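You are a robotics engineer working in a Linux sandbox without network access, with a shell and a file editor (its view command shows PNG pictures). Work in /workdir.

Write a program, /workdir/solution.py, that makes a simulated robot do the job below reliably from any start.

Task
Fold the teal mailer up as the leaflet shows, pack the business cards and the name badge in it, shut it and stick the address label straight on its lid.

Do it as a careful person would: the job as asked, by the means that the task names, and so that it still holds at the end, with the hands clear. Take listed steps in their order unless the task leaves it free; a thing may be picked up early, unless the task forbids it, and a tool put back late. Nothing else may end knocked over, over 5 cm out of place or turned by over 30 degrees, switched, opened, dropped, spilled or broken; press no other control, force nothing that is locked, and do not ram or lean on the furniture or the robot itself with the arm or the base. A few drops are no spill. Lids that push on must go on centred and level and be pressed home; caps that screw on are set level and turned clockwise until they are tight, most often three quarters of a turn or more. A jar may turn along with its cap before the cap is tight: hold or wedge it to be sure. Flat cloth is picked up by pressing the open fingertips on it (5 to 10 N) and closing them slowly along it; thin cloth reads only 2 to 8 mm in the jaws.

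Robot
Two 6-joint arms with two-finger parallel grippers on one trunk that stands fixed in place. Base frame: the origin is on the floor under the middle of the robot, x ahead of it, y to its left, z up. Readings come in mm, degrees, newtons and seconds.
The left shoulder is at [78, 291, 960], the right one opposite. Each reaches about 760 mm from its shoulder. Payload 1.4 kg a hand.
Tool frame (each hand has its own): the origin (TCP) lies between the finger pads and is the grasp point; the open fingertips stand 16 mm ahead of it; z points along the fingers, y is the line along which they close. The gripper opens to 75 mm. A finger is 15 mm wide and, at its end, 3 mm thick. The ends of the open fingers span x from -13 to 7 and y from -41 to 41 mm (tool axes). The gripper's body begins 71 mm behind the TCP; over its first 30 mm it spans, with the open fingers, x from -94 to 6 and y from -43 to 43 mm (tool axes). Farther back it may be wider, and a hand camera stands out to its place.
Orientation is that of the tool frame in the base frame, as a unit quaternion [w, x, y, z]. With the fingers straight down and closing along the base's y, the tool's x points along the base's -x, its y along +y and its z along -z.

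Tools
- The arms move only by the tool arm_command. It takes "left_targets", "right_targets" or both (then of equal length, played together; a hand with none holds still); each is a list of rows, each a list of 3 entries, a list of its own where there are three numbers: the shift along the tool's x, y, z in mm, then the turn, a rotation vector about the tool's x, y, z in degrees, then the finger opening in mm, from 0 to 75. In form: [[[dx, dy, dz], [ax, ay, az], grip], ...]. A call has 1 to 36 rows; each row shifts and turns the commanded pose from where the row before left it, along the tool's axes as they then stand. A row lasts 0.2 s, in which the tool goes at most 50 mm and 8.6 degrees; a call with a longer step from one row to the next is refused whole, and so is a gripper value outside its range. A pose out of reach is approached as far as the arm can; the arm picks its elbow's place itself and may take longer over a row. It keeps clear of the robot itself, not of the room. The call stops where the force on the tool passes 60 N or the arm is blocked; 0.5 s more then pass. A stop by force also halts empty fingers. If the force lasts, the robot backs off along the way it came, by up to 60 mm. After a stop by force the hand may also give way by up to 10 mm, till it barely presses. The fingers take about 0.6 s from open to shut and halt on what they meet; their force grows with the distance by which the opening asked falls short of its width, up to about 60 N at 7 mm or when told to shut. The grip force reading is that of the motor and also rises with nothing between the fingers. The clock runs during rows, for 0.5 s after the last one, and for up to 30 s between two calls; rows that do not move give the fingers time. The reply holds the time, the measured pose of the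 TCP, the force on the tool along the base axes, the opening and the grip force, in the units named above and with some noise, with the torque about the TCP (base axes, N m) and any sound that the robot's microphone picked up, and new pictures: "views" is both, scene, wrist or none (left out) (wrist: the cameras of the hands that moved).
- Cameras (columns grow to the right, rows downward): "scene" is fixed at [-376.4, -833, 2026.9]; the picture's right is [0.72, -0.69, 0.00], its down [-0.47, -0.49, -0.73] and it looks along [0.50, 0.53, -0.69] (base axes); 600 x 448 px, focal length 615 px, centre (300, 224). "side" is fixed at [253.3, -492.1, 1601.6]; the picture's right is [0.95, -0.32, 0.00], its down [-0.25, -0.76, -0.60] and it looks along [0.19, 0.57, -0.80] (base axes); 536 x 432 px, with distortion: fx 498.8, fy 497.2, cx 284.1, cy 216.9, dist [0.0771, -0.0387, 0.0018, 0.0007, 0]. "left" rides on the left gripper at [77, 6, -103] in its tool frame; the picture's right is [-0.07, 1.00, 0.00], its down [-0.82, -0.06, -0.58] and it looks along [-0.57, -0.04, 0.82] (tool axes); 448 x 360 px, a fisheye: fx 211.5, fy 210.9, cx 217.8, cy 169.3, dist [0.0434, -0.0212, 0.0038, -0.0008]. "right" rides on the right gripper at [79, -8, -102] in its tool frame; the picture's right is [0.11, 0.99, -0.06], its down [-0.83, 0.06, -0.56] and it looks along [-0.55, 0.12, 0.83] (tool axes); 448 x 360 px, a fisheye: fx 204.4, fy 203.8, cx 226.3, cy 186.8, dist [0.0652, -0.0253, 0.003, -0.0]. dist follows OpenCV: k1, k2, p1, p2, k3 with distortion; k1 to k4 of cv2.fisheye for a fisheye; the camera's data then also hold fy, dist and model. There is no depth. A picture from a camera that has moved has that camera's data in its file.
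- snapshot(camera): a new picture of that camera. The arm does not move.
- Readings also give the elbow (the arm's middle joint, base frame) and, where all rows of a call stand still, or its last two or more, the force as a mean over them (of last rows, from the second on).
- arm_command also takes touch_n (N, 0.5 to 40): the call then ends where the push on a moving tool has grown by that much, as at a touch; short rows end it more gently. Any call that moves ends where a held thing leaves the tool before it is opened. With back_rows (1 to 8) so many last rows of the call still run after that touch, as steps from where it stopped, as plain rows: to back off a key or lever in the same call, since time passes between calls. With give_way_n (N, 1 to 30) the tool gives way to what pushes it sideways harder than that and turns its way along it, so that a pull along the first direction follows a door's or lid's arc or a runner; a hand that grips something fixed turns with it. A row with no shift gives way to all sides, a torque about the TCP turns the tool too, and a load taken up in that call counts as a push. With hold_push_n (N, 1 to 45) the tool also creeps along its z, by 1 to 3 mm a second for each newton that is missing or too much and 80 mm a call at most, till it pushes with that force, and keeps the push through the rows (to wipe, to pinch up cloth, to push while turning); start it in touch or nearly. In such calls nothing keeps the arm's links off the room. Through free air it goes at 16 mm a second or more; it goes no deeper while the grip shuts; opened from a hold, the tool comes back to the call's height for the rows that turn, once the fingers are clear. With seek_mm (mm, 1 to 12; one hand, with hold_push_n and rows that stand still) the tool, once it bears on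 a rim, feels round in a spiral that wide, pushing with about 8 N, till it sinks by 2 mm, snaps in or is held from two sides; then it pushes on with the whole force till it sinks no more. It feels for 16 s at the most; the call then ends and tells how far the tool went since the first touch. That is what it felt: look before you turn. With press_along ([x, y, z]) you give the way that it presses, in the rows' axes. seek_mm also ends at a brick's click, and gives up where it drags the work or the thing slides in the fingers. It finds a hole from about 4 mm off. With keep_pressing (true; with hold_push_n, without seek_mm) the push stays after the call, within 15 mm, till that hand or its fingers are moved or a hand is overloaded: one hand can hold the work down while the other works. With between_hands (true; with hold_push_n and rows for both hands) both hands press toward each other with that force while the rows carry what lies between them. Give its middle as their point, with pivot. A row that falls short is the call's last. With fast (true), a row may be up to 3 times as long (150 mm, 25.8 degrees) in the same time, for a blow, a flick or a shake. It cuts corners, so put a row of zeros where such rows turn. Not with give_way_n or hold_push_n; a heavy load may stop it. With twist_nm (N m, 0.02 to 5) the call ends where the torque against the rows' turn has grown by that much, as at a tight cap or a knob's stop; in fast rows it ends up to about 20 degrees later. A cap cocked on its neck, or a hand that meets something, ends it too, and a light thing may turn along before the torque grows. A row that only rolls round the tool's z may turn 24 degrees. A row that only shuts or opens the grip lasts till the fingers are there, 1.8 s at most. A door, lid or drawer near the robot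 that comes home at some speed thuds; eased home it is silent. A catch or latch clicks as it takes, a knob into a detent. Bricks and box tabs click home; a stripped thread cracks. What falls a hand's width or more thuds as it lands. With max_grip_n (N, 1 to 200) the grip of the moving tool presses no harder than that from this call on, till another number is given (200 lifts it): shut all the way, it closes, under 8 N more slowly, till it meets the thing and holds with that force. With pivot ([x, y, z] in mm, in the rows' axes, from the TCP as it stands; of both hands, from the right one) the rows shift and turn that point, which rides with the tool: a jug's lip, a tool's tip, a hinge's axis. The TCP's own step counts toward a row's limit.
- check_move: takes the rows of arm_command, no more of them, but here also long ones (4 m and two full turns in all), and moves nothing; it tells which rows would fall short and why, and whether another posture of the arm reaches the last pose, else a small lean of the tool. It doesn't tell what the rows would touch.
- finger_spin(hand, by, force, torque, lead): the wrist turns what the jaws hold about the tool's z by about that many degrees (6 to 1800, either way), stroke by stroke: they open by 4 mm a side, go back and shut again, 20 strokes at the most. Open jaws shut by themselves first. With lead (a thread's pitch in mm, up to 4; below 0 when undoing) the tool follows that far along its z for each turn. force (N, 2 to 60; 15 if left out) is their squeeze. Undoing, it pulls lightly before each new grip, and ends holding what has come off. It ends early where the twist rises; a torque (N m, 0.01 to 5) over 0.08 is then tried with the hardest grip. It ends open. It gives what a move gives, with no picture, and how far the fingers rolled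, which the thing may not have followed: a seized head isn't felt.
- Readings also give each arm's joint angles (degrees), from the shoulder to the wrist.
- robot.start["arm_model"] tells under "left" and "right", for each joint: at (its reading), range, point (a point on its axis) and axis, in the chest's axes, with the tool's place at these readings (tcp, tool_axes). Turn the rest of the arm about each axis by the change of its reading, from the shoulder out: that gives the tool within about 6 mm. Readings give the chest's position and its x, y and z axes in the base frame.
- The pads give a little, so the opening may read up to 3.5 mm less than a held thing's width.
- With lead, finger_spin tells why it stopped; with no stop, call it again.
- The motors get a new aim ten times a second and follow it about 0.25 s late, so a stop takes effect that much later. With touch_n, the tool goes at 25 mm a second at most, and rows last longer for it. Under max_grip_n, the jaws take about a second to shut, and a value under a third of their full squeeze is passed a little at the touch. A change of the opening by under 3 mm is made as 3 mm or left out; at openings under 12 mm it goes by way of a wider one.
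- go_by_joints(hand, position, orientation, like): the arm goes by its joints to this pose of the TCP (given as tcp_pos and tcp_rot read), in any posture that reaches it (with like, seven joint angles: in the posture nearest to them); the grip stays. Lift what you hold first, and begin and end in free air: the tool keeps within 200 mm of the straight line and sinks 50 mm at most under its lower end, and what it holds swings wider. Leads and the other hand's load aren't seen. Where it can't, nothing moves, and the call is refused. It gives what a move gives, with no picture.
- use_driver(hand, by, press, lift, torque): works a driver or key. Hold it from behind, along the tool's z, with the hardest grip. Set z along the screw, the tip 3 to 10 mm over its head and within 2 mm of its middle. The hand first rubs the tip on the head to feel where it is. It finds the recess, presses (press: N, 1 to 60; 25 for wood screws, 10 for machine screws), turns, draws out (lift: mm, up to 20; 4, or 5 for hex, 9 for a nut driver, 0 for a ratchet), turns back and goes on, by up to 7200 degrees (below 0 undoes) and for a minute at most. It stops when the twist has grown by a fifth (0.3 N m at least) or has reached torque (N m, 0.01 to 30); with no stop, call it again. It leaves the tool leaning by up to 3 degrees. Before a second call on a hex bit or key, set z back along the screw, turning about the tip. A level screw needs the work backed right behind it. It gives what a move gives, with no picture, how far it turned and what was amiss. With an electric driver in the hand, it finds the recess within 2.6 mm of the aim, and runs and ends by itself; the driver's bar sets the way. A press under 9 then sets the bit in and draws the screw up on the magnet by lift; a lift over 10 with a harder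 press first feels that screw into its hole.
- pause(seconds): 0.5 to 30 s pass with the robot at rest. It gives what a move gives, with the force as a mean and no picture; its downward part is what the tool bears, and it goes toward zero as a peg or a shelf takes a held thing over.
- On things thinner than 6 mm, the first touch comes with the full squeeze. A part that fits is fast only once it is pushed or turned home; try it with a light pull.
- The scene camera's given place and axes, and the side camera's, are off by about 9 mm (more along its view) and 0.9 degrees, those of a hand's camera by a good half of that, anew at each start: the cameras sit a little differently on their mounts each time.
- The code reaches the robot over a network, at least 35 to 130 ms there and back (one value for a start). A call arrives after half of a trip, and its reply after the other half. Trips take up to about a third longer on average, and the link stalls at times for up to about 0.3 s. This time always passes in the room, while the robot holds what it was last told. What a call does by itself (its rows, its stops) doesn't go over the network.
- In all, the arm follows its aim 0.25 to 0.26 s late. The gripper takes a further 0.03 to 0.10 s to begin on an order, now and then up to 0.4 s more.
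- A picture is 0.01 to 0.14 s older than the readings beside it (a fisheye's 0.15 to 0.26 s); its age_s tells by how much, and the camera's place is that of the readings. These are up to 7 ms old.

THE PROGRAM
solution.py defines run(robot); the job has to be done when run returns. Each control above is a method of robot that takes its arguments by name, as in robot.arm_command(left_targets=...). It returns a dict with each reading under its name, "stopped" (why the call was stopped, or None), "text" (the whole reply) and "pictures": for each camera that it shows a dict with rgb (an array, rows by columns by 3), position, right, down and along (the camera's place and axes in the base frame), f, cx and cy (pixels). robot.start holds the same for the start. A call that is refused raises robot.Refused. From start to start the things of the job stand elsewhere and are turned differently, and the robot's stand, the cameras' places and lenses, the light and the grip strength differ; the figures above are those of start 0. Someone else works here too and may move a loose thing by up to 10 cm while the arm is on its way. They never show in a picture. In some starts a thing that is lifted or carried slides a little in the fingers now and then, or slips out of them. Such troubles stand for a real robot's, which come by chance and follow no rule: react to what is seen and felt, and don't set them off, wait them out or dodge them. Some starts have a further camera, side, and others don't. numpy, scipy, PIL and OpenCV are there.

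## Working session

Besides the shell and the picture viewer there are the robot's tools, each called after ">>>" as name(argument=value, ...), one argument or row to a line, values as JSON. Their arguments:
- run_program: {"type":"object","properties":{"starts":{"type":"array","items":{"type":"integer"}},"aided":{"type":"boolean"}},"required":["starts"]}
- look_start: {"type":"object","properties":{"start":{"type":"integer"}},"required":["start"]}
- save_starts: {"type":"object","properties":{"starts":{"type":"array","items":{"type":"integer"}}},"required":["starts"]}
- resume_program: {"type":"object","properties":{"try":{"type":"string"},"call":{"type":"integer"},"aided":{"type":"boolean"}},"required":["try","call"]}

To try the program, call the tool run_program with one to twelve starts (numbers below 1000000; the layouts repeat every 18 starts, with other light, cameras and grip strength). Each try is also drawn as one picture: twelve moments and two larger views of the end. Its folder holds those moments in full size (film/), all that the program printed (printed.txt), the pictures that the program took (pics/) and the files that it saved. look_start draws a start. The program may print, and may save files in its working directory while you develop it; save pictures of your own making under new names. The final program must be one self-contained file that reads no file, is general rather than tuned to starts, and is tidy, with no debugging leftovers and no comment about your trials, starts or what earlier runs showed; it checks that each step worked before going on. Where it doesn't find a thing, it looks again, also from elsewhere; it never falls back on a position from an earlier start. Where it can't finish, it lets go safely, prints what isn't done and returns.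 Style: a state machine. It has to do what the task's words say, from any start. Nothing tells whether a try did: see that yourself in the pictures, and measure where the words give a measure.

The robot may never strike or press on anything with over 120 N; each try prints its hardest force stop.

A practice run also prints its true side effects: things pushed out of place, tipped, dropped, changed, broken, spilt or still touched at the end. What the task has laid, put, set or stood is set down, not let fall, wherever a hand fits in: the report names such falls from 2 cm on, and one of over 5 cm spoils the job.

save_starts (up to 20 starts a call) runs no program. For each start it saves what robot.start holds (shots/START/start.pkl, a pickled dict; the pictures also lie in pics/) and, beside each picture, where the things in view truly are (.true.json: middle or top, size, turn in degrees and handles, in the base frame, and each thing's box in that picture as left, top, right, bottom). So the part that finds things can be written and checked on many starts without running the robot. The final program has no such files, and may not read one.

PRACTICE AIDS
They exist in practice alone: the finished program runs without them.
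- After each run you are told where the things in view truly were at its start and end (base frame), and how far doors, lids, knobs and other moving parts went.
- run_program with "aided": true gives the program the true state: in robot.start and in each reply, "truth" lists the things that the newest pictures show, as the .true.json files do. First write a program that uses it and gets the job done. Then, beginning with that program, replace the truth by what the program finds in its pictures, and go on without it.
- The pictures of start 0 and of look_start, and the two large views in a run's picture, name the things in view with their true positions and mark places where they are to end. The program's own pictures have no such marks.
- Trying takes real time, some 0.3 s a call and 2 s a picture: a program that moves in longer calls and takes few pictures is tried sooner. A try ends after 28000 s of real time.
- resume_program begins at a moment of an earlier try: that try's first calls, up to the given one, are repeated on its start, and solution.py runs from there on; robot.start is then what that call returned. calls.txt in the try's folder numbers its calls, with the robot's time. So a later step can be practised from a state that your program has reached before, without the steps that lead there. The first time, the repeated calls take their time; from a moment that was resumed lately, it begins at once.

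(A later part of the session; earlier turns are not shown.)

```bash
cd /workdir/s; cat 40_vision.py 50_bench.py 65_eyes.py
```

```text
# -------------------------------------------------------------------------------------- seeing

TEAL = 0.27             # least log ratio of green and blue to red in a teal pixel
BLUR = 0.27             # pixels by which blur moves a dark outline outward


def sample(image, pixels, outside=0):
    """An image's values at pixel positions (..., 2)."""
    flat = np.asarray(pixels, np.float32).reshape(-1, 2)
    grid = np.vstack([flat, np.zeros((-len(flat) % 500, 2), np.float32)]).reshape(-1, 500, 2)
    values = cv2.remap(np.asarray(image, np.float32), grid, None, cv2.INTER_LINEAR, borderValue=outside)
    return values.reshape((-1,) + image.shape[2:])[:len(flat)].reshape(np.shape(pixels)[:-1] + image.shape[2:])


def disc(radius):
    return cv2.getStructuringElement(cv2.MORPH_ELLIPSE, (2 * radius + 1, 2 * radius + 1))


def white_of(rgb):
    """The colour that the bench top has in a picture."""
    smooth = cv2.GaussianBlur(rgb.astype(np.float32), (0, 0), 1) + 6
    return np.median(smooth[smooth[..., 0] > np.percentile(smooth[..., 0], 85)], 0)


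class View:
    """A picture, scaled so that the bench top is about 1, and the camera that took it."""

    def __init__(self, picture, white):
        self.lens = {key: picture.get(key) for key in ('f', 'fy', 'cx', 'cy', 'dist', 'model')}
        self.pose = self.told_pose = shift(*picture['position']) @ facing(picture['along'], picture['right'])
        self.colour = (cv2.GaussianBlur(picture['rgb'].astype(np.float32), (0, 0), 0.6) + 6) / np.float32(white)
        self.red = self.colour[..., 0].copy()
        self.tealness = np.log(self.colour[..., 1:].min(-1) / self.red)
        self.teal = self.tealness > TEAL
        self.not_teal = (self.tealness < 0.15) & (self.red > 0.45)

    def project(self, points, pose=None):
        pose, lens = self.pose if pose is None else pose, self.lens
        x, y, z = np.moveaxis((points - place(pose)) @ pose[:3, :3], -1, 0)
        radius = np.hypot(x, y) + 1e-9
        if lens['model'] == 'fisheye':
            angle = np.minimum(np.arctan2(radius, z), 1.5)
            scale = angle * np.polyval(list(lens['dist'])[::-1] + [1], angle ** 2) / radius
        else:
            scale = 1 / np.maximum(z, 1e-3)
        return np.stack([lens['f'] * x * scale + lens['cx'], (lens['fy'] or lens['f']) * y * scale + lens['cy']], -1)

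    def evidence(self):
        """1 where the mailer is, -1 where it surely is not, 0 where something dark may hide it."""
        return self.teal.astype(np.float32) - self.not_teal

    def silhouette(self, mailer, pose=None):
        pixels = self.project(mailer.edges()[0], pose)
        mask = np.zeros(self.red.shape, np.uint8)
        for index in PANEL.values():
            cv2.fillPoly(mask, [np.int32(16 * pixels[EDGE_PANEL == index])], 1, shift=4)
        return mask

    def across(self, points, along, outward, pose=None):
        """For points on edges: their pixels, the way across the edge, and pixels that way per mm."""
        pixels = self.project(points, pose)
        rates = np.stack([self.project(points + step, pose) - pixels for step in np.eye(3)], -1)
        normals = unit(np.einsum('nij,nj->ni', rates, along)[:, ::-1] * [1, -1])
        gains = np.einsum('ni,nij->nj', normals, rates)
        sense = np.sign((gains * outward).sum(1))[:, None]
        return pixels, normals * sense, gains * sense

    def outline_misses(self, mailer, reach, pose):
        """How far the teal outline lies from the model's: points, panels, gains and misses."""
        points, outward, faces = mailer.edges()
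        points = points + faces * np.sign(((place(pose) - points) * faces).sum(1))[:, None] * CARD / 2
        pixels, normals, gains = self.across(points, np.cross(faces, outward), outward, pose)
        beyond = np.maximum(norm(gains, axis=1) * 3.5, 2.5)[:, None] * normals
        mask = self.silhouette(mailer, pose)
        free = np.flatnonzero(sample(mask, pixels + beyond, 1) + sample(mask, pixels + 1.8 * beyond, 1) < 0.3)
        steps = np.arange(-reach - 2, reach + 2.1, 0.5)
        lines = pixels[:, None] + steps[:, None] * normals[:, None]
        teal, red = sample(self.tealness, lines)[free], sample(self.red, lines)[free]
        rise = red[:, 5:-3] - red[:, 3:-5]
        fitting = rise * (teal[:, :-8] > TEAL) * (teal[:, 8:] < 0.2) * (red[:, 8:] > np.maximum(1.6 * red[:, :-8], 0.38))
        found, misses = peaks(fitting, rise, steps[4:-4], 0.05)
        free = free[found]
        return points[free], EDGE_PANEL[free], gains[free], misses[found] - BLUR


def peaks(scores, profiles, steps, least):
    """For each row: whether its best score is a real peak, and where it is, to a part of a step."""
    best, rows = scores.argmax(1), np.arange(len(scores))
    inner = best.clip(1, len(steps) - 2)
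    a, b, c = (profiles[rows, inner + k] for k in (-1, 0, 1))
    part = np.clip(0.5 * (a - c) / np.minimum(a - 2 * b + c, -1e-5), -1, 1)
    return (scores[rows, best] > least) & (best == inner), steps[inner] + part * (steps[1] - steps[0])


def robust_step(gains, misses, state, spread, scale, noise):
    """One Gauss-Newton step that discounts misses far over scale; also gives the information."""
    step = np.zeros(len(state))
    for _ in range(4):
        weights = 1 / (1 + ((misses - gains @ step) / scale) ** 2) / noise ** 2
        information = gains.T @ (gains * weights[:, None])
        step = np.linalg.solve(information + np.diag(spread ** -2.0),
                               gains.T @ (weights * misses) - state / spread ** 2)
    return step, information


Fit = namedtuple('Fit', 'mailer cameras information support')


def fit_mailer(guess, views, pose_spread, angle_spread, camera_spread, reaches, noise=1.0):
    """Fits the mailer's pose, its creases and the cameras' poses to its outline in the views."""
    own = 6 + len(PANELS)
    spread = np.maximum(np.r_[pose_spread, np.zeros(len(PANELS)) + angle_spread,
                              np.tile(camera_spread, len(views))], 1e-3)
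    state = np.zeros(len(spread))
    mailer, cameras = guess, [view.pose for view in views]
    for reach in reaches:
        axes = np.einsum('nij,nj->ni', mailer.frames[:, :3, :3], HINGE_AXES)
        hinges = place(mailer.frames @ shift(*HINGES.T))
        rows, misses = [], []
        for k, (view, camera) in enumerate(zip(views, cameras)):
            points, panels, gains, miss = view.outline_misses(mailer, reach, camera)
            row = np.zeros((len(miss), len(state)))
            row[:, :6] = np.c_[gains, np.radians(np.cross(points - place(mailer.pose), gains))]
            row[:, 6:own] = np.radians((np.cross(points[:, None] - hinges, gains[:, None]) * axes).sum(-1)) * MOVED_BY[panels]
            row[:, own + 6 * k:own + 6 * k + 6] = -np.c_[gains, np.radians(np.cross(points - place(camera), gains))]
            rows.append(row)
            misses.append(miss)
        rows, misses = np.vstack(rows), np.concatenate(misses)
        step, information = robust_step(rows, misses, state, spread, max(reach / 5, 0.5), noise * max(reach / 3, 1))
        state += step
        mailer = Mailer(nudge(guess.pose, state), guess.angles + state[6:own])
        cameras = [nudge(view.pose, state[own + 6 * k:]) for k, view in enumerate(views)]
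    return Fit(mailer, cameras, information, int((np.abs(misses - rows @ step) < 1).sum()))


def find_blank(view, height):
    """The flat blank's rough pose on a level at this height, and the share of it that is seen."""
    cell, half = 6.0, 44
    xs, ys = np.arange(-60, 1000, cell), np.arange(-800, 800, cell)
    seen = sample(view.evidence(), view.project(level_points(xs, ys, height)))
    best = (-1, None)
    for yaw in range(0, 360, 4):
        centred = turn(Z, yaw) @ inv(shift(*BLANK_MIDDLE))
        shape = np.zeros((2 * half + 1, 2 * half + 1), np.float32)
        for panel in PANELS:
            corners = np.asarray(panel.corners) @ centred[:2, :2].T + centred[:2, 3]
            cv2.fillPoly(shape, [np.int32(16 * (corners[:, ::-1] / cell + half))], 1, shift=4)
        scores = cv2.matchTemplate(seen, 2 * shape - cv2.dilate(shape, disc(3)), cv2.TM_CCORR) / shape.sum()
        i, j = np.unravel_index(scores.argmax(), scores.shape)
        if scores[i, j] > best[0]:
            best = (scores[i, j], shift(xs[i + half], ys[j + half], height) @ centred)
    return best


Sighting = namedtuple('Sighting', 'camera information support')


def sight_blank(view, blank):
    """The camera's pose in the frame of the flat blank, which lies roughly at this pose."""
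    fit = fit_mailer(Mailer(blank), [view], np.zeros(6), 0, [15] * 3 + [4] * 3, (16, 12, 8, 5, 3, 3))
    rotation = np.kron(np.eye(2), blank[:3, :3])
    return Sighting(inv(blank) @ fit.cameras[0], rotation.T @ fit.information[-6:, -6:] @ rotation, fit.support)


def fingertip_pixels(views, expected):
    """Where the open fingertips show in a hand's pictures: they stay dark in all of them."""
    green = np.percentile([view.colour[..., 1] for view in views], 85, axis=0)
    right = unit(expected[1] - expected[0])
    down = np.array([-right[1], right[0]])
    offsets = np.arange(-30, 30, 0.2)
    tips = []
    for middle in expected:
        pixels = middle + offsets[:, None, None] * down + offsets[None, :, None] * right
        patch = sample(green, pixels)
        parts, _ = ndimage.label(patch < (np.percentile(patch, 3) + np.percentile(patch[:150], 50)) / 2)
        rows, columns = np.nonzero(parts == 1 + np.bincount(parts.ravel())[1:].argmax())
        end = rows < rows.min() + 12
        tips.append(middle + offsets[rows.min()] * down + offsets[columns[end]].mean() * right)
    return np.array(tips)


# ----------------------------------------------------------------------------------- the bench

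CELL = 10.0
GRID_X, GRID_Y, GRID_Z = np.arange(100, 901, CELL), np.arange(-800, 801, CELL), np.arange(0, 401, CELL)
GRID = level_points(GRID_X, GRID_Y, 0)
LOW_CLUTTER, TALL_CLUTTER = 40, 320     # heights taken for what lies in front and stands at the back
BACK_OF_BENCH = 375
MAILER = 'mailer'


class Bench:
    """What is known of the bench: its top, and all that stands on it."""

    def __init__(self):
        self.corner = shift(200, 800, SHOULDER[LEFT][Z] - 200)      # front left, x pointing back
        self.mailer = None
        self.things = {}
        self.set_clutter(np.where(GRID[..., X] > 650, 400, 80))

    @property
    def height(self):
        return place(self.corner)[Z]

    def set_clutter(self, heights):
        """Takes the height of what stands on each cell, and reckons the distances from it."""
        self.clutter = heights
        self.distances = CELL * (ndimage.distance_transform_edt(GRID_Z >= heights[..., None]) - 0.5).astype(np.float32)

    def inset(self, points):
        """How far points lie within the edges of the top."""
        local = (points - place(self.corner)) @ self.corner[:3, :3]
        return np.minimum(local[..., X], -local[..., Y])

    def distance(self, points, ignoring=()):
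        """Distance from the clutter, the robot's trunk, the things and the mailer."""
        blocks = list(TRUNK_BLOCKS) + [thing.block() for name, thing in self.things.items() if name not in ignoring]
        if self.mailer and MAILER not in ignoring:
            blocks += self.mailer.blocks()
        cells = np.moveaxis(points - [GRID_X[0], GRID_Y[0], self.height], -1, 0) / CELL
        distance = ndimage.map_coordinates(self.distances, cells, order=1, mode='nearest')
        for block in blocks:
            distance = np.minimum(distance, distance_to_block(points, *block))
        return distance

    def above_top(self, points):
        return np.hypot(np.maximum(points[..., Z] - self.height, 0), np.minimum(self.inset(points), 0))

    def clearance(self, centres, radii):
        return (np.minimum(self.distance(centres), self.above_top(centres)) - radii).min(-1)


# ------------------------------------------------------------------------------------- looking

CAMERA_PLACE = np.array([78.0, 0, -118])        # in the fingertips' frame
SIGHT_LINE = 10                                 # the middle of the unhidden field, off the tool's z
SURE = 0.28                                     # least score of a thing that is really seen


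def lookout(hand, x, y, height):
    out = np.array([x - SHOULDER[hand][X], y - SHOULDER[hand][Y], 0])
    return shift(x, y, height) @ facing(-UP + unit(out) * (norm(out) - 220) / 400, -out)


class Eyes:
    """Keeps the bench model true, with the cameras on the hands."""
    LOOKOUTS = ((330, 480), (430, 300), (400, 100), (300, 30), (300, 200))

    def __init__(self, hands):
        self.hands, self.bench, self.random = hands, hands.bench, hands.random

    def park(self, hand):
        self.hands.go(hand, lookout(hand, 300, -380 * SIDE[hand], 1020))

    def look_round(self, hand):
        views = []
        for x, y in self.LOOKOUTS:
            self.hands.go(hand, lookout(hand, x, -y * SIDE[hand], 1000), WIDE_OPEN)
            views.append(self.hands.look(hand))
        return views

    def calibration_poses(self, view, blank, count):
        """Varied poses over the blank from which a hand's camera sees most of it."""
        hand, random, tries = view.hand, self.random, 5000
        tips = random.uniform([300, -170, 70], [560, 170, 230], (tries, 3))
        tips += [0, place(blank)[Y] / 2 - 60 * SIDE[hand], place(blank)[Z]]
        poses = (shift(*tips.T) @ turn(X, SIDE[hand] * random.uniform(-15, 65, tries))
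                 @ turn(Y, 180 - random.uniform(-15, 55, tries)) @ turn(Z, random.uniform(-180, 180, tries)))
        joints, margin = joints_for(hand, poses)
        cameras = poses @ inv(view.reading) @ view.told_pose
        pixels = view.project(carry(inv(cameras), carry(blank, EDGE_POINTS[::12])), np.eye(4))
        offsets = pixels - [view.lens['cx'], view.lens['cy']]
        seen = ((norm(offsets, axis=-1) < 0.95 * view.lens['f']) & (pixels[..., 1] > 5) & (offsets[..., 1] < 25)).mean(1)
        good = np.flatnonzero((margin > 8) & (seen > 0.5))
        good = good[self.hands.clearance(hand, joints[good], WIDE_OPEN) > 25]
        if len(good) < count:
            raise Setback('the blank lies out of sight')
        scaled, chosen = joints[good] / [15, 15, 25, 35, 25, 50], [0]
        while len(chosen) < count:
            chosen.append(norm(scaled[:, None] - scaled[chosen], axis=-1).min(1).argmax())
        left, tour, at = list(good[chosen]), [], self.hands[hand].joints
        while left:
            tour.append(left.pop(np.abs(joints[left] - at).max(1).argmin()))
            at = joints[tour[-1]]
        return poses[tour]

    def circle_blank(self, hand):
        """One hand's pictures of the bench and the flat blank, and the blank's rough pose."""
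        views = self.look_round(hand)
        (share, blank), view = max(((find_blank(view, self.bench.height), view) for view in views), key=lambda f: f[0][0])
        if share < 0.4:
            raise Setback('no flat mailer is to be seen')
        blank = view.pose @ inv(sight_blank(view, blank).camera)
        self.bench.corner[Z, 3] = place(blank)[Z]
        over_blank = norm(GRID[..., :2] - place(blank)[:2], axis=-1) < 120
        self.bench.set_clutter(np.where(over_blank, 20, self.bench.clutter))
        for pose in self.calibration_poses(view, blank, 30):
            self.hands.go(hand, pose)
            views.append(self.hands.look(hand))
        self.park(hand)
        return views, blank

    def survey(self):
        """Calibrates both arms on the flat blank, finds the things and maps the bench."""
        hands, bench = self.hands, self.bench
        for hand in sorted(HANDS, key=lambda hand: SIDE[hand] * place(hands[hand].pose)[Y]):
            self.park(hand)
        (left, blank), (right, _) = (self.circle_blank(hand) for hand in HANDS)
        guesses = {view: find_blank(view, bench.height)[1] for view in left + right}
        for _ in range(2):
            surveys = [ArmSurvey(views, [sight_blank(view, guesses[view]) for view in views]) for views in (left, right)]
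            (hands[LEFT].errors, hands[RIGHT].errors), blank = calibrate(surveys, blank)
            for view in guesses:
                hands[view.hand].correct(view)
                guesses[view] = blank
        for survey in surveys:
            arm = hands[survey.hand]
            arm.aim = Way(arm.pose, WIDE_OPEN)
            if ((survey.misses(arm.errors, blank) ** 2).sum(1) > 40).mean() > 0.25:
                raise Setback('the pictures of the blank do not agree')
        bench.mailer = Mailer(blank)
        bench.corner[Z, 3] = place(blank)[Z] - CARD / 2
        wide = len(self.LOOKOUTS)
        for name in (CARDS, BADGE, LABEL):
            if not (self.spot(name, left[:wide] + right[:wide]) or self.spot(name, left[wide:] + right[wide:])):
                raise Setback(f'no {name} to be seen')
        bench.corner, heights = map_bench(left + right, bench.mailer, bench.things.values())
        bench.set_clutter(heights)

    def look_at(self, hand, target, direction, distance):
        """Takes a picture of a point from about this direction and distance."""
        count, random = 900, self.random
        toward = unit(unit(direction) + random.normal(0, 0.3, (count, 3)) * random.uniform(0, 1.6, (count, 1)))
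        ranges = distance * random.uniform(0.92, 1.35, count)
        poses = (shift(*(target + toward * ranges[:, None]).T) @ turn(Z, atan(toward[:, Y], toward[:, X]))
                 @ turn(Y, 180 + np.degrees(np.arccos(toward[:, Z]))) @ turn(Z, random.uniform(0, 360, count))
                 @ turn(Y, SIGHT_LINE) @ shift(*-CAMERA_PLACE))
        joints, margin = joints_for(hand, poses)
        costs = (60 * norm(toward - unit(direction), axis=1) + 40 * np.abs(ranges / distance - 1)
                 + 0.12 * np.abs(joints[:, 5]) + 0.05 * np.abs(joints - self.hands[hand].joints).max(1))
        costs[(margin < 8) | (self.hands.clearance(hand, joints, WIDE_OPEN) < 32)] = np.inf
        if np.isinf(costs.min()):
            raise Setback('there is no place to look from')
        self.hands.go(hand, poses[costs.argmin()], WIDE_OPEN)
        return self.hands.look(hand)

    def note(self, thing):
        if thing.name == LABEL:
            if thing.pose[:3, 0] @ self.bench.corner[:3, 0] < 0:
                thing = thing._replace(pose=thing.pose @ turn(Z, 180))
            self.bench.things[FEEDER] = Thing(FEEDER, thing.pose @ shift(FEEDER_BEHIND_LABEL, 0, 0), 1.0)
        self.bench.things[thing.name] = thing
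        return thing

    def spot(self, name, views):
        """Searches pictures for a thing that lies in its usual way, and notes it."""
        top = self.bench.height + LOOKS[FEEDER if name == LABEL else name].size[Z]
        score, thing = max((spot_thing(name, view, top) for view in views), key=lambda find: find[0])
        return self.note(thing) if score > SURE else None

    def find(self, name, hand):
        """A close look at a thing; where it is not, wider looks from other sides."""
        for distance, stray in ((210, 0), (320, 0), (320, 0.5), (360, 0.5), (360, 0.8)):
            for _ in range(2):
                last = place(self.bench.things[name].pose)
                direction = UP + 0.3 * unit(SHOULDER[hand] - last) + self.random.normal(0, stray, 3) * [1, 1, 0]
                thing = self.spot(name, [self.look_at(hand, last, direction, distance)])
                if thing is None:
                    break
                if distance == 210 and norm(place(thing.pose) - last) < 40:
                    return thing
                distance, stray = 210, 0
        raise Setback(f'no {name} to be seen')

    def confirm(self, name, hand):
        """From where the hand is, makes sure that a thing still lies where it was seen."""
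        before = self.bench.things[name]
        share, thing = fit_thing(before, [self.hands.look(hand)])
        if share < 0.45 or norm(place(thing.pose) - place(before.pose)) > 7:
            raise Setback(f'the {name} moved')

    def watch(self, unsure=(), hands=HANDS):
        """Looks at the mailer with these hands and brings its model up to date."""
        points = self.bench.mailer.edges()[0]
        middle, reach = (points.min(0) + points.max(0)) / 2, norm(np.ptp(points, axis=0)) / 2
        views = [self.look_at(hand, middle, (-0.25, -0.7 * SIDE[hand], 1), 150 + 0.55 * reach) for hand in hands]
        self.track(views, unsure)
        return self.bench.mailer

    def track(self, views, unsure):
        pass
```

```bash
cd /workdir/s; cat 72_handling.py dev.py chk.py off.py sh.py ed.py
```

```text
# ----------------------------------------------------------------------- moves in a thing's frame

def on_item(item, half_turn, tilt):
    """A grip across an item's width, with the hand leaning back along its length."""
    return turn(Z, half_turn) @ shift(2, 0, 3 + 7 * abs(sin(tilt)) - item.size[Z]) @ turn(Y, 180 - tilt)


def pick_script(hand, item, hold):
    width = item.size[Y]
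    wide, near = min(width + 22, WIDE_OPEN), width + 5
    return [Step(hand, [Way(shift(0, 0, 45) @ hold, wide)], True),
            Step(hand, [Way(hold, wide, speed=10)] * 2 + [Way(hold, near)] * 2),
            Step(hand, [Way(hold)] * 6 + [Way(shift(0, 0, 45) @ hold)], width=(width - 6, width + 5))]


def put_script(hand, item, hold, depth, slack):
    width = item.size[Y]
    loose, low = width + slack, shift(0, 0, 2.5) @ hold
    return [Step(hand, [Way(shift(0, 0, depth) @ hold @ shift(0, 0, -8))], True, (width - 6, width + 5)),
            Step(hand, [Way(shift(0, 0, depth / 2) @ hold), Way(low, speed=8), Way(low)] + [Way(low, loose)] * 4
                 + [Way(shift(0, 0, depth - 15) @ hold @ shift(0, 0, -20), loose)])]


def seat_in_mailer(item, things):
    """Where an item's top belongs: clear of the ends, where the lid's wings come down."""
    cards = things[CARDS].size[X]
    x, y, yaw = (74 - cards / 2, 3, 180) if item.name == CARDS else (61 - cards - item.size[Y] / 2, 5, 90)
    return shift(x, y, item.size[Z] + CARD / 2) @ turn(Z, yaw)


def rake_script(hand, item, heading, tilt, roll):
    """The shut fingers bear on an item's far edge and draw it nearer."""
    far = min(item.size[X] / max(abs(cos(heading)), 0.01), item.size[Y] / max(abs(sin(heading)), 0.01)) / 2 + 8

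    def at(x, z, tilt):
        return turn(Z, heading) @ shift(far + x, 0, z) @ turn(Y, 180 - tilt) @ turn(Z, roll)

    after = max(tilt - 15, 15)
    return [Step(hand, [Way(at(-10, 35, tilt))], True),
            Step(hand, [Way(at(0, 5, tilt)), Way(at(0, -7, tilt), force=down(1.5)), Way(at(-105, -8, after), force=down(1.5), speed=9),
                        Way(at(-100, -6, after)), Way(at(-100, 40, after))])]


def on_label(x, z, swing, pitch, side, back=0.0):
    """Jaws round the label's free end; with a swing they come from aside and take a corner."""
    corner = -16 * np.clip(swing / 30, -1, 1)
    return shift(x, corner, z) @ turn(Z, swing) @ tip(-back, 0, 0, (cos(pitch), 0, -sin(pitch)), (0, side, 0))


def peel_script(hand, swing, pitch, side):
    def at(x, z, back=0.0, pitch=pitch):
        return on_label(x, z, swing, pitch, side, back)

    return [Step(hand, [Way(at(-27, 14, 38), 26)], True),
            Step(hand, [Way(at(-27, 2, 24), 24), Way(at(-27, 0), 24, speed=8), Way(at(-27, 0), 24)]),
            Step(hand, [Way(at(-27, 0), 12)] + [Way(at(-27, 0))] * 4
                 + [Way(at(-25, 10), speed=5), Way(at(-21, 25), speed=5), Way(at(-17, 45), speed=5), Way(at(-20, 85), speed=8)])]


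def lay_script(hand, swing, side):
    """Rolls the label down from its far end; the other hand pins it while the jaws draw off."""
    def at(x, z, pitch, back=0.0):
        return on_label(x, z, swing, pitch, side, back)

    return ([Step(hand, [Way(at(-19, 75, 30))], True)],
            [Step(hand, [Way(at(-19, 50, 30), speed=8)] + [Way(at(*stage), speed=5) for stage in ((-19, 36, 30), (-24, 20, 25), (-28, 6, 22))])],
            [Step(hand, [Way(at(-28, 9, 22), 12)] * 4 + [Way(at(-28, 9, 22, 30), 12, speed=5), Way(at(-28, 35, 22, 70), 12)])])




# ---- DEV
import pickle, time, traceback, zlib, base64, io, builtins
np.set_printoptions(precision=1, suppress=True, linewidth=200)
def print(*a, end='\n'): open('out.txt', 'a').write(' '.join(('%.1f' % x if isinstance(x, (float, np.floating)) else str(x)) for x in a) + end)
def LOG(*a): print('   ', *[{k[0]: int(v) for k, v in x.items()} if isinstance(x, dict) else x for x in a])
SHORT = lambda n: ''.join(w[0] for w in n.split()) if ' ' in n else n[:2]
TN = {'front': 'front wall', 'back': 'back wall', 'lid': 'lid', 'flap': 'tuck flap'}
for _s in HANDS: TN.update({f'{_s} {a}': f'{_s} {b}' for a, b in (('front ear',) * 2, ('back ear',) * 2, ('wing', 'lid wing'), ('outer', 'outer wall'), ('top', 'wall top'), ('inner', 'inner wall'))})
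TN = {k: 'teal mailer ' + v for k, v in TN.items()}; TN['floor'] = 'teal mailer'
TC = {'floor': (0, 0), 'lid': (0, 166.7), 'flap': (0, 246.5), 'back': (0, 83.9), 'front': (0, -83.9)}
for _s in HANDS: TC.update({f'{_s} {n}': (SIDE[_s] * x, y) for n, (x, y) in {'wing': (114.2, 168.2), 'back ear': (122.6, 82.4), 'front ear': (122.6, -82.4), 'outer': (129.8, 0), 'top': (161.2, 0), 'inner': (192, 0)}.items()})
def true_mailer(T, fresh, old=None):
    ang = np.array([T[TN[n]].get('now', 0) if TN[n] in fresh or (old is None and TN[n] in T) else (0 if old is None else old[n]) for n in PANEL], float)
    m = Mailer(np.eye(4), ang); N = [n for n in PANEL if TN[n] in fresh and all(TN[PANELS[k].name] in fresh for k in hangs_on(PANEL[n]))]
    f = T['teal mailer']
    if len(N) < 4: return Mailer(shift(*f['centre']) @ turn(Z, f['yaw']), ang)
    A = np.array([place(m.frames[PANEL[n]] @ shift(*TC[n], 0)) for n in N]); B = np.array([T[TN[n]]['centre'] for n in N])
    R = turn(Z, np.degrees(np.angle((((B - B.mean(0))[:, :2] @ [1, 1j]) * ((A - A.mean(0))[:, :2] @ [1, 1j]).conj()).sum())))
    return Mailer(shift(*B.mean(0)) @ R @ shift(*-A.mean(0)), ang)
def brief(m): return '%d,%d,%d/%.0f ' % (*place(m.pose).round(), yaw_of(m.pose)) + ' '.join('%s=%.0f' % (SHORT(n), m[n]) for n in PANEL if abs(m[n]) > 2.5)
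class Tap:
    def __init__(s, r): s.r = r; s.start = r.start; s.Refused = r.Refused; s.n = 0; s.t = 0; s.log = []; s.T = {}; s.age = {}; s.states = []; s.tracks = []; s.note('start', {}, r.start)
    def note(s, name, k, r):
        for t in r.get('truth', []):
            o = s.T.get(t['name'])
            if o and 'mailer' not in t['name'] and 'slat' not in t['name'] and norm(np.subtract(o['centre'], t['centre'])) > 4: print('   ~#%d' % s.n, t['name'], np.int32(t['centre']), int(t.get('yaw', 0)), t.get('tilt'))
            s.T[t['name']] = t; s.age[t['name']] = s.n
        s.t = r['time_s'] if 'time_s' in r else s.t
        j = globals().get('JOB')
        s.log.append((s.n, name, k, {a: ({c: {u: v for u, v in p.items() if u != 'rgb'} for c, p in b.items()} if a == 'pictures' else b) for a, b in r.items() if a != 'text'},
                      j and {h: (j.hands[h].command, j.hands[h].wanted, j.hands[h].aim.pose, j.hands[h].aim.force, j.hands[h].errors) for h in HANDS}))
        ex = [f'{a}: {r[a]}'[:110] for a in r if (a not in s.start or a == 'stopped') and r[a] is not None and not any(w in a for w in ('allow', 'mean', 'truth', 'taken'))]
        if ex: print('   !#%d' % s.n, *ex)
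    def fresh(s, n): return {k for k, a in s.age.items() if a >= n}
    def __getattr__(s, name):
        def call(**k):
            if name == 'arm_command' and globals().get('FILM'): k['views'] = 'scene'
            r = getattr(s.r, name)(**k); s.n += 1; s.note(name, k, r); return r
        return call
class _P(pickle.Pickler):
    def persistent_id(s, o):
        if isinstance(o, Tap): return 'TAP'
        if isinstance(o, type) and globals().get(o.__name__) is o and o.__name__ != 'Counter': return o.__name__
class _U(pickle.Unpickler):
    def persistent_load(s, n): return globals()[n]
def dump_job(j):
    d = j.bench.distances; j.bench.distances = None; f = io.BytesIO(); _P(f).dump(j); j.bench.distances = d; return zlib.compress(f.getvalue())
def load_job(b):
    j = _U(io.BytesIO(zlib.decompress(b))).load(); j.bench.set_clutter(j.bench.clutter)
    f = Job(type('R', (), {'start': dict(TAP.start, pictures={h: {'rgb': np.random.rand(30, 30, 3)} for h in HANDS})}))
    for get in (lambda j: j, lambda j: j.bench, lambda j: j.hands, lambda j: j.eyes, lambda j: j.worker, lambda j: j.hands[LEFT], lambda j: j.hands[RIGHT]):
        for k, v in vars(get(f)).items(): vars(get(j)).setdefault(k, v)
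    return j
def save(): pickle.dump(TAP.log, open('log.pkl', 'wb')); pickle.dump((TAP.states, TAP.tracks), open('states.pkl', 'wb'))
def hook(cls, name):
    def deco(f): old = getattr(cls, name); setattr(cls, name, lambda s, *a, **k: f(old, s, *a, **k))
    return deco
@hook(Job, 'advance')
def _(old, s):
    TAP.states.append((TAP.t, TAP.n, s.state, dump_job(s))); print('#%d t%.0f' % (TAP.n, TAP.t), s.state)
    if s.state == STOP or len(TAP.states) > LIMIT: raise SystemExit
    old(s)
@hook(Hands, 'look')
def _(old, s, hand): v = old(s, hand); v.n = TAP.n; return v
@hook(Eyes, 'survey')
def _(old, s):
    old(s); s.G = s.bench.mailer.pose @ inv(true_mailer(TAP.T, TAP.fresh(0)).pose) if TAP.T else None
    LOG('M', brief(s.bench.mailer), 'edge', place(s.bench.corner), yaw_of(s.bench.corner))
@hook(Eyes, 'track')
def _(old, s, views, unsure):
    g = s.bench.mailer; t = None
    if TAP.T and s.G is not None: t = true_mailer(TAP.T, TAP.fresh(min(v.n for v in views)), g); t = t.moved(s.G @ t.pose); LOG('T', brief(t))
    TAP.tracks.append(([v.n for v in views], list(unsure), (g.pose, g.angles), t and (t.pose, t.angles), JOB.state))
    if USE_TRUTH: s.bench.mailer = t.moved(shift(0, 0, s.bench.height + 1.1 - t.pose[2, 3]) @ t.pose); return
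    r = old(s, views, unsure); LOG('M', brief(s.bench.mailer)); return r
@hook(Worker, 'play')
def _(old, s, script, frame, leans=None):
    on = VERBOSE and (VERBOSE == 1 or JOB.state in VERBOSE)
    if on and CHUNK: script = [st._replace(ways=st.ways[k:k + CHUNK], routed=st.routed and k == 0, **({} if k + CHUNK >= len(st.ways) else dict(width=None, rest=0, folds={}))) for st in script for k in range(0, len(st.ways), CHUNK)]
    for st in script:
        try: old(s, [st._replace(rest=0)], frame, leans)
        finally:
            a = s.hands[st.hand]; o = ''
            if on:
                n = TAP.n + 1
                for c in CAMS: TAP.snapshot(camera={'own': st.hand, 'other': OTHER[st.hand]}.get(c, c))
                if TAP.T:
                    f = TAP.T['teal mailer']
                    o = 'M%d,%d/%d/%d ' % (*carry(inv(s.bench.mailer.pose) @ JOB.eyes.G, [f['centre']])[0, :2].round(), round(wrap(f['yaw'] + yaw_of(JOB.eyes.G) - yaw_of(s.bench.mailer.pose))), f['tilt']) + ' '.join('%s=%.0f' % (SHORT(k), TAP.T[TN[k]]['now']) for k in PANEL if k != 'floor' and TN[k] in TAP.fresh(n) and abs(TAP.T[TN[k]]['now'] - s.bench.mailer[k]) > 3)
                print('     .%d' % TAP.n, st.hand[0], 'e%d,%d,%d' % tuple((place(a.pose - a.aim.pose) @ frame[:3, :3]).round()), 'w%.1f' % a.width, o)
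        if st.rest: s.hands.wait(st.rest)
CHUNK = 0; CAMS = ('scene',)
RESUME = []; PATCH = ''; STOP = None; LIMIT = 999; USE_TRUTH = False; VERBOSE = 0
def run(robot):
    global TAP, JOB
    TAP = Tap(robot); t0 = time.time()
    try:
        if RESUME:
            TAP.t, TAP.n, _, b = RESUME[0]; JOB = load_job(b); exec(PATCH, globals())
        else: JOB = Job(TAP)
        JOB.run()
    except SystemExit: pass
    except Exception: print('\n'.join(l for l in traceback.format_exc(-3).split('\n') if '^^' not in l and '~~' not in l))
    print('#%d t%.0f real %.0f cpu %.0f' % (TAP.n, TAP.t, time.time() - t0, time.process_time()))
    save()
from off import *
F=shift(410,0,750)@turn(Z,-90);up={'front':85,'back':84,'lid':9}
E={f'{h} {e} ear':90 for h in HANDS for e in('front','back')};W=lambda h:{f'{h} outer':90,f'{h} top':87,f'{h} inner':93}
def chk(name,f,ang,hands=HANDS):
  m=Mailer(np.eye(4)).folded(ang)
  for hand in hands:
    sc=f(hand,m);mov=[PANEL[k] for st in sc for k in st.folds];fix=~MOVED_BY[:,mov].any(1);o=[]
    for h in HANDS:
        if not any(st.hand==h for st in sc): continue
        P,g=key_ways(sc,h);c,r=body_spheres(h,joints_for(h,F@P)[0],g);c=(c-place(F))@F[:3,:3]
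        D=np.array([distance_to_block(c,*b)-r for b in m.blocks()]);D[~fix]=99;D[:,:,np.r_[0:6,10:16]]=99
        i,j,k=np.unravel_index(D.argmin(),D.shape);o+=[h[0],int(D.min()),PANELS[i].name,'s%d'%k,np.int32(place(P[j]))]
    print(name,hand[0],':',*o)
if __name__=='__main__':
  chk('front',lambda h,m:front_script(h,m,165,85),dict(up,front=69))
  chk('ears',lambda h,m:ears_script(h,m,{'back':152,'front':134}),up)
  chk('side',lambda h,m:side_script(h,m)+rock_steps(h)+leave_side(h),up|E)
  B=up|E|W(LEFT)|W(RIGHT)
  chk('carry',lambda h,m:carry_script(h,m,np.eye(4)),B)
  chk('wing',lambda h,m:wing_script(h,m,180),B)
  B|={'left wing':98,'right wing':98}
  chk('flap',lambda h,m:flap_script(h,m,110),B)
  for n,t in((CARDS,20),(CARDS,28),(BADGE,38)):
    it=Thing(n,np.eye(4),1.05);S=seat_in_mailer(it,{CARDS:Thing(CARDS,0,1.05)})
    chk(n,lambda h,m:[st._replace(ways=[w._replace(pose=S@w.pose,grip=w.grip or it.size[1]) for w in st.ways]) for st in put_script(h,it,on_item(it,0,t),78,8)],up|E|W(LEFT)|W(RIGHT),[RIGHT])
# offline helpers: exec the modules, load a run's log as views
import glob,pickle,sys,os,time
exec(''.join(open(f).read() for f in sorted(glob.glob('/workdir/s/[0-9]*.py'))))
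np.set_printoptions(precision=2,suppress=True,linewidth=200)
def rdir(run,s): return glob.glob(f'/workdir/runs/{run:03d}_start{s}')[0]
def starts(run): return sorted(int(d.split('start')[1]) for d in glob.glob(f'/workdir/runs/{run:03d}_start*'))
def getlog(run,s,pics=True):
    d=rdir(run,s);L=pickle.load(open(d+'/log.pkl','rb'))
    if pics:
        for c in('left','right','scene','side'):
            P=[e[3]['pictures'][c] for e in L if c in e[3].get('pictures',{})];F=sorted(glob.glob(f'{d}/pics/*_{c}.png'))
            for p,f in zip(P[::-1],F[::-1]): p['rgb']=cv2.imread(f)[...,::-1];p['file']=f
    return L
def getviews(L,arms=None):
    arms=arms or {h:Arm(h,L[0][3]) for h in HANDS};V=[];T={}
    for n,name,k,r,_ in L:
        for t in r.get('truth',[]): T[t['name']]=t
        for h in HANDS:
            if h+'_tcp_pos' in r: arms[h].read(r)
            if name!='start' and h in r.get('pictures',{}): v=arms[h].view(r['pictures'][h]);v.n=n;v.T=dict(T);v.file=r['pictures'][h]['file'];V.append(v)
    return arms,V,T
CEN={'teal mailer':(0,0),'lid':(0,166.7),'tuck flap':(0,246.5),'back wall':(0,83.9),'front wall':(0,-83.9)}
for sd,sg in SIDE.items():
    for n,(x,y) in {'lid wing':(114.2,168.2),'back ear':(122.6,82.4),'front ear':(122.6,-82.4),'outer wall':(129.8,0),'wall top':(161.2,0),'inner wall':(192,0)}.items(): CEN[sd+' '+n]=(sg*x,y)
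def flatpose(T):
    A,B=map(np.array,zip(*[(CEN[n],t['centre']) for t in T.values() for n in [t['name'].replace('teal mailer ','')] if n in CEN]))
    R=turn(Z,np.degrees(np.angle((((B-B.mean(0))[:,:2]@[1,1j])*((A-A.mean(0))@[1,1j]).conj()).sum())))
    return shift(*B.mean(0))@R@shift(*-A.mean(0),0)
def tile(ims,cols,name='/workdir/w/a.png'):
    ims=[(np.clip(i,0,1)*255).astype(np.uint8) if i.dtype!=np.uint8 else i for i in ims];ims=[np.dstack([i]*3) if i.ndim==2 else i for i in ims]
    h=max(i.shape[0] for i in ims)+2;w=max(i.shape[1] for i in ims)+2;W=np.zeros((h*-(-len(ims)//cols),w*cols,3),np.uint8)
    for k,i in enumerate(ims): W[k//cols*h:k//cols*h+i.shape[0],k%cols*w:k%cols*w+i.shape[1]]=i
    cv2.imwrite(name,W[...,::-1])

def calviews(run,s):
    L=getlog(run,s);arms,V,T=getviews(L);er,blank=pickle.load(open(f'/tmp/cal{s}.pkl','rb'))
    for h,e in zip(HANDS,er): arms[h].errors=e
    for v in V: arms[v.hand].correct(v)
    return arms,V,T,blank,blank@inv(flatpose(T))
def runviews(run,s):
    L=getlog(run,s)
    F=sorted(glob.glob(f'/workdir/runs/*_start{s}/pics/000_left.png'));F=[f for f in F if os.path.exists(f.replace('left','right'))][0]
    arms={h:Arm(h,dict(L[0][3],pictures={h:{'rgb':cv2.imread(F.replace('left',h))[...,::-1]}})) for h in HANDS}
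    arms,V,T=getviews(L,arms)
    for h in HANDS: arms[h].errors=L[-1][4][h][4]
    for v in V: arms[v.hand].correct(v)
    return L,arms,V
# sh.py run start cam scale cols crop calls...
from off import *
run,s,cam,sc,cols,crop=sys.argv[1:7];L=getlog(int(run),int(s));C=[]
for a in sys.argv[7:]: C+=list(range(*map(int,a.split(':')))) if ':' in a else [int(a)]
ims=[]
for e in L:
    for c,p in e[3].get('pictures',{}).items():
        if e[0] in C and (c==cam or cam=='hand' and c in HANDS):
            im=p['rgb']
            if crop[0]=='@':
                *xyz,r=map(float,crop[1:].split(','));v=View(p,1);u=v.project(np.array(xyz));r*=p['f']/norm(place(v.pose)-xyz);im=cv2.resize(cv2.getRectSubPix(np.ascontiguousarray(im),(int(2*r),int(1.6*r)),tuple(u)),(200,160),interpolation=cv2.INTER_CUBIC)
            elif crop!='-': x0,y0,x1,y1=map(int,crop.split(','));im=im[y0:y1,x0:x1]
            im=np.uint8(255*(im/max(np.percentile(im,99.5),1)).clip(0,1)**.7)
            im=cv2.resize(im,None,fx=float(sc),fy=float(sc),interpolation=cv2.INTER_CUBIC);cv2.putText(im,str(e[0]),(2,12),0,.45,(255,255,0));ims.append(im)
tile(ims,int(cols))
def sub(f,*pairs):
    import glob
    f=glob.glob('/workdir/s/'+f+'*.py')[0];s=open(f).read()
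    for a,b in zip(pairs[::2],pairs[1::2]):
        if '…' in a:
            p,q=a.split('…');assert s.count(p)==1,(f,s.count(p),p);i=s.index(p);j=s.index(q,i+len(p));s=s[:i]+b+s[j:]
        else: assert s.count(a)==1,(f,s.count(a),a);s=s.replace(a,b)
    open(f,'w').write(s)
```

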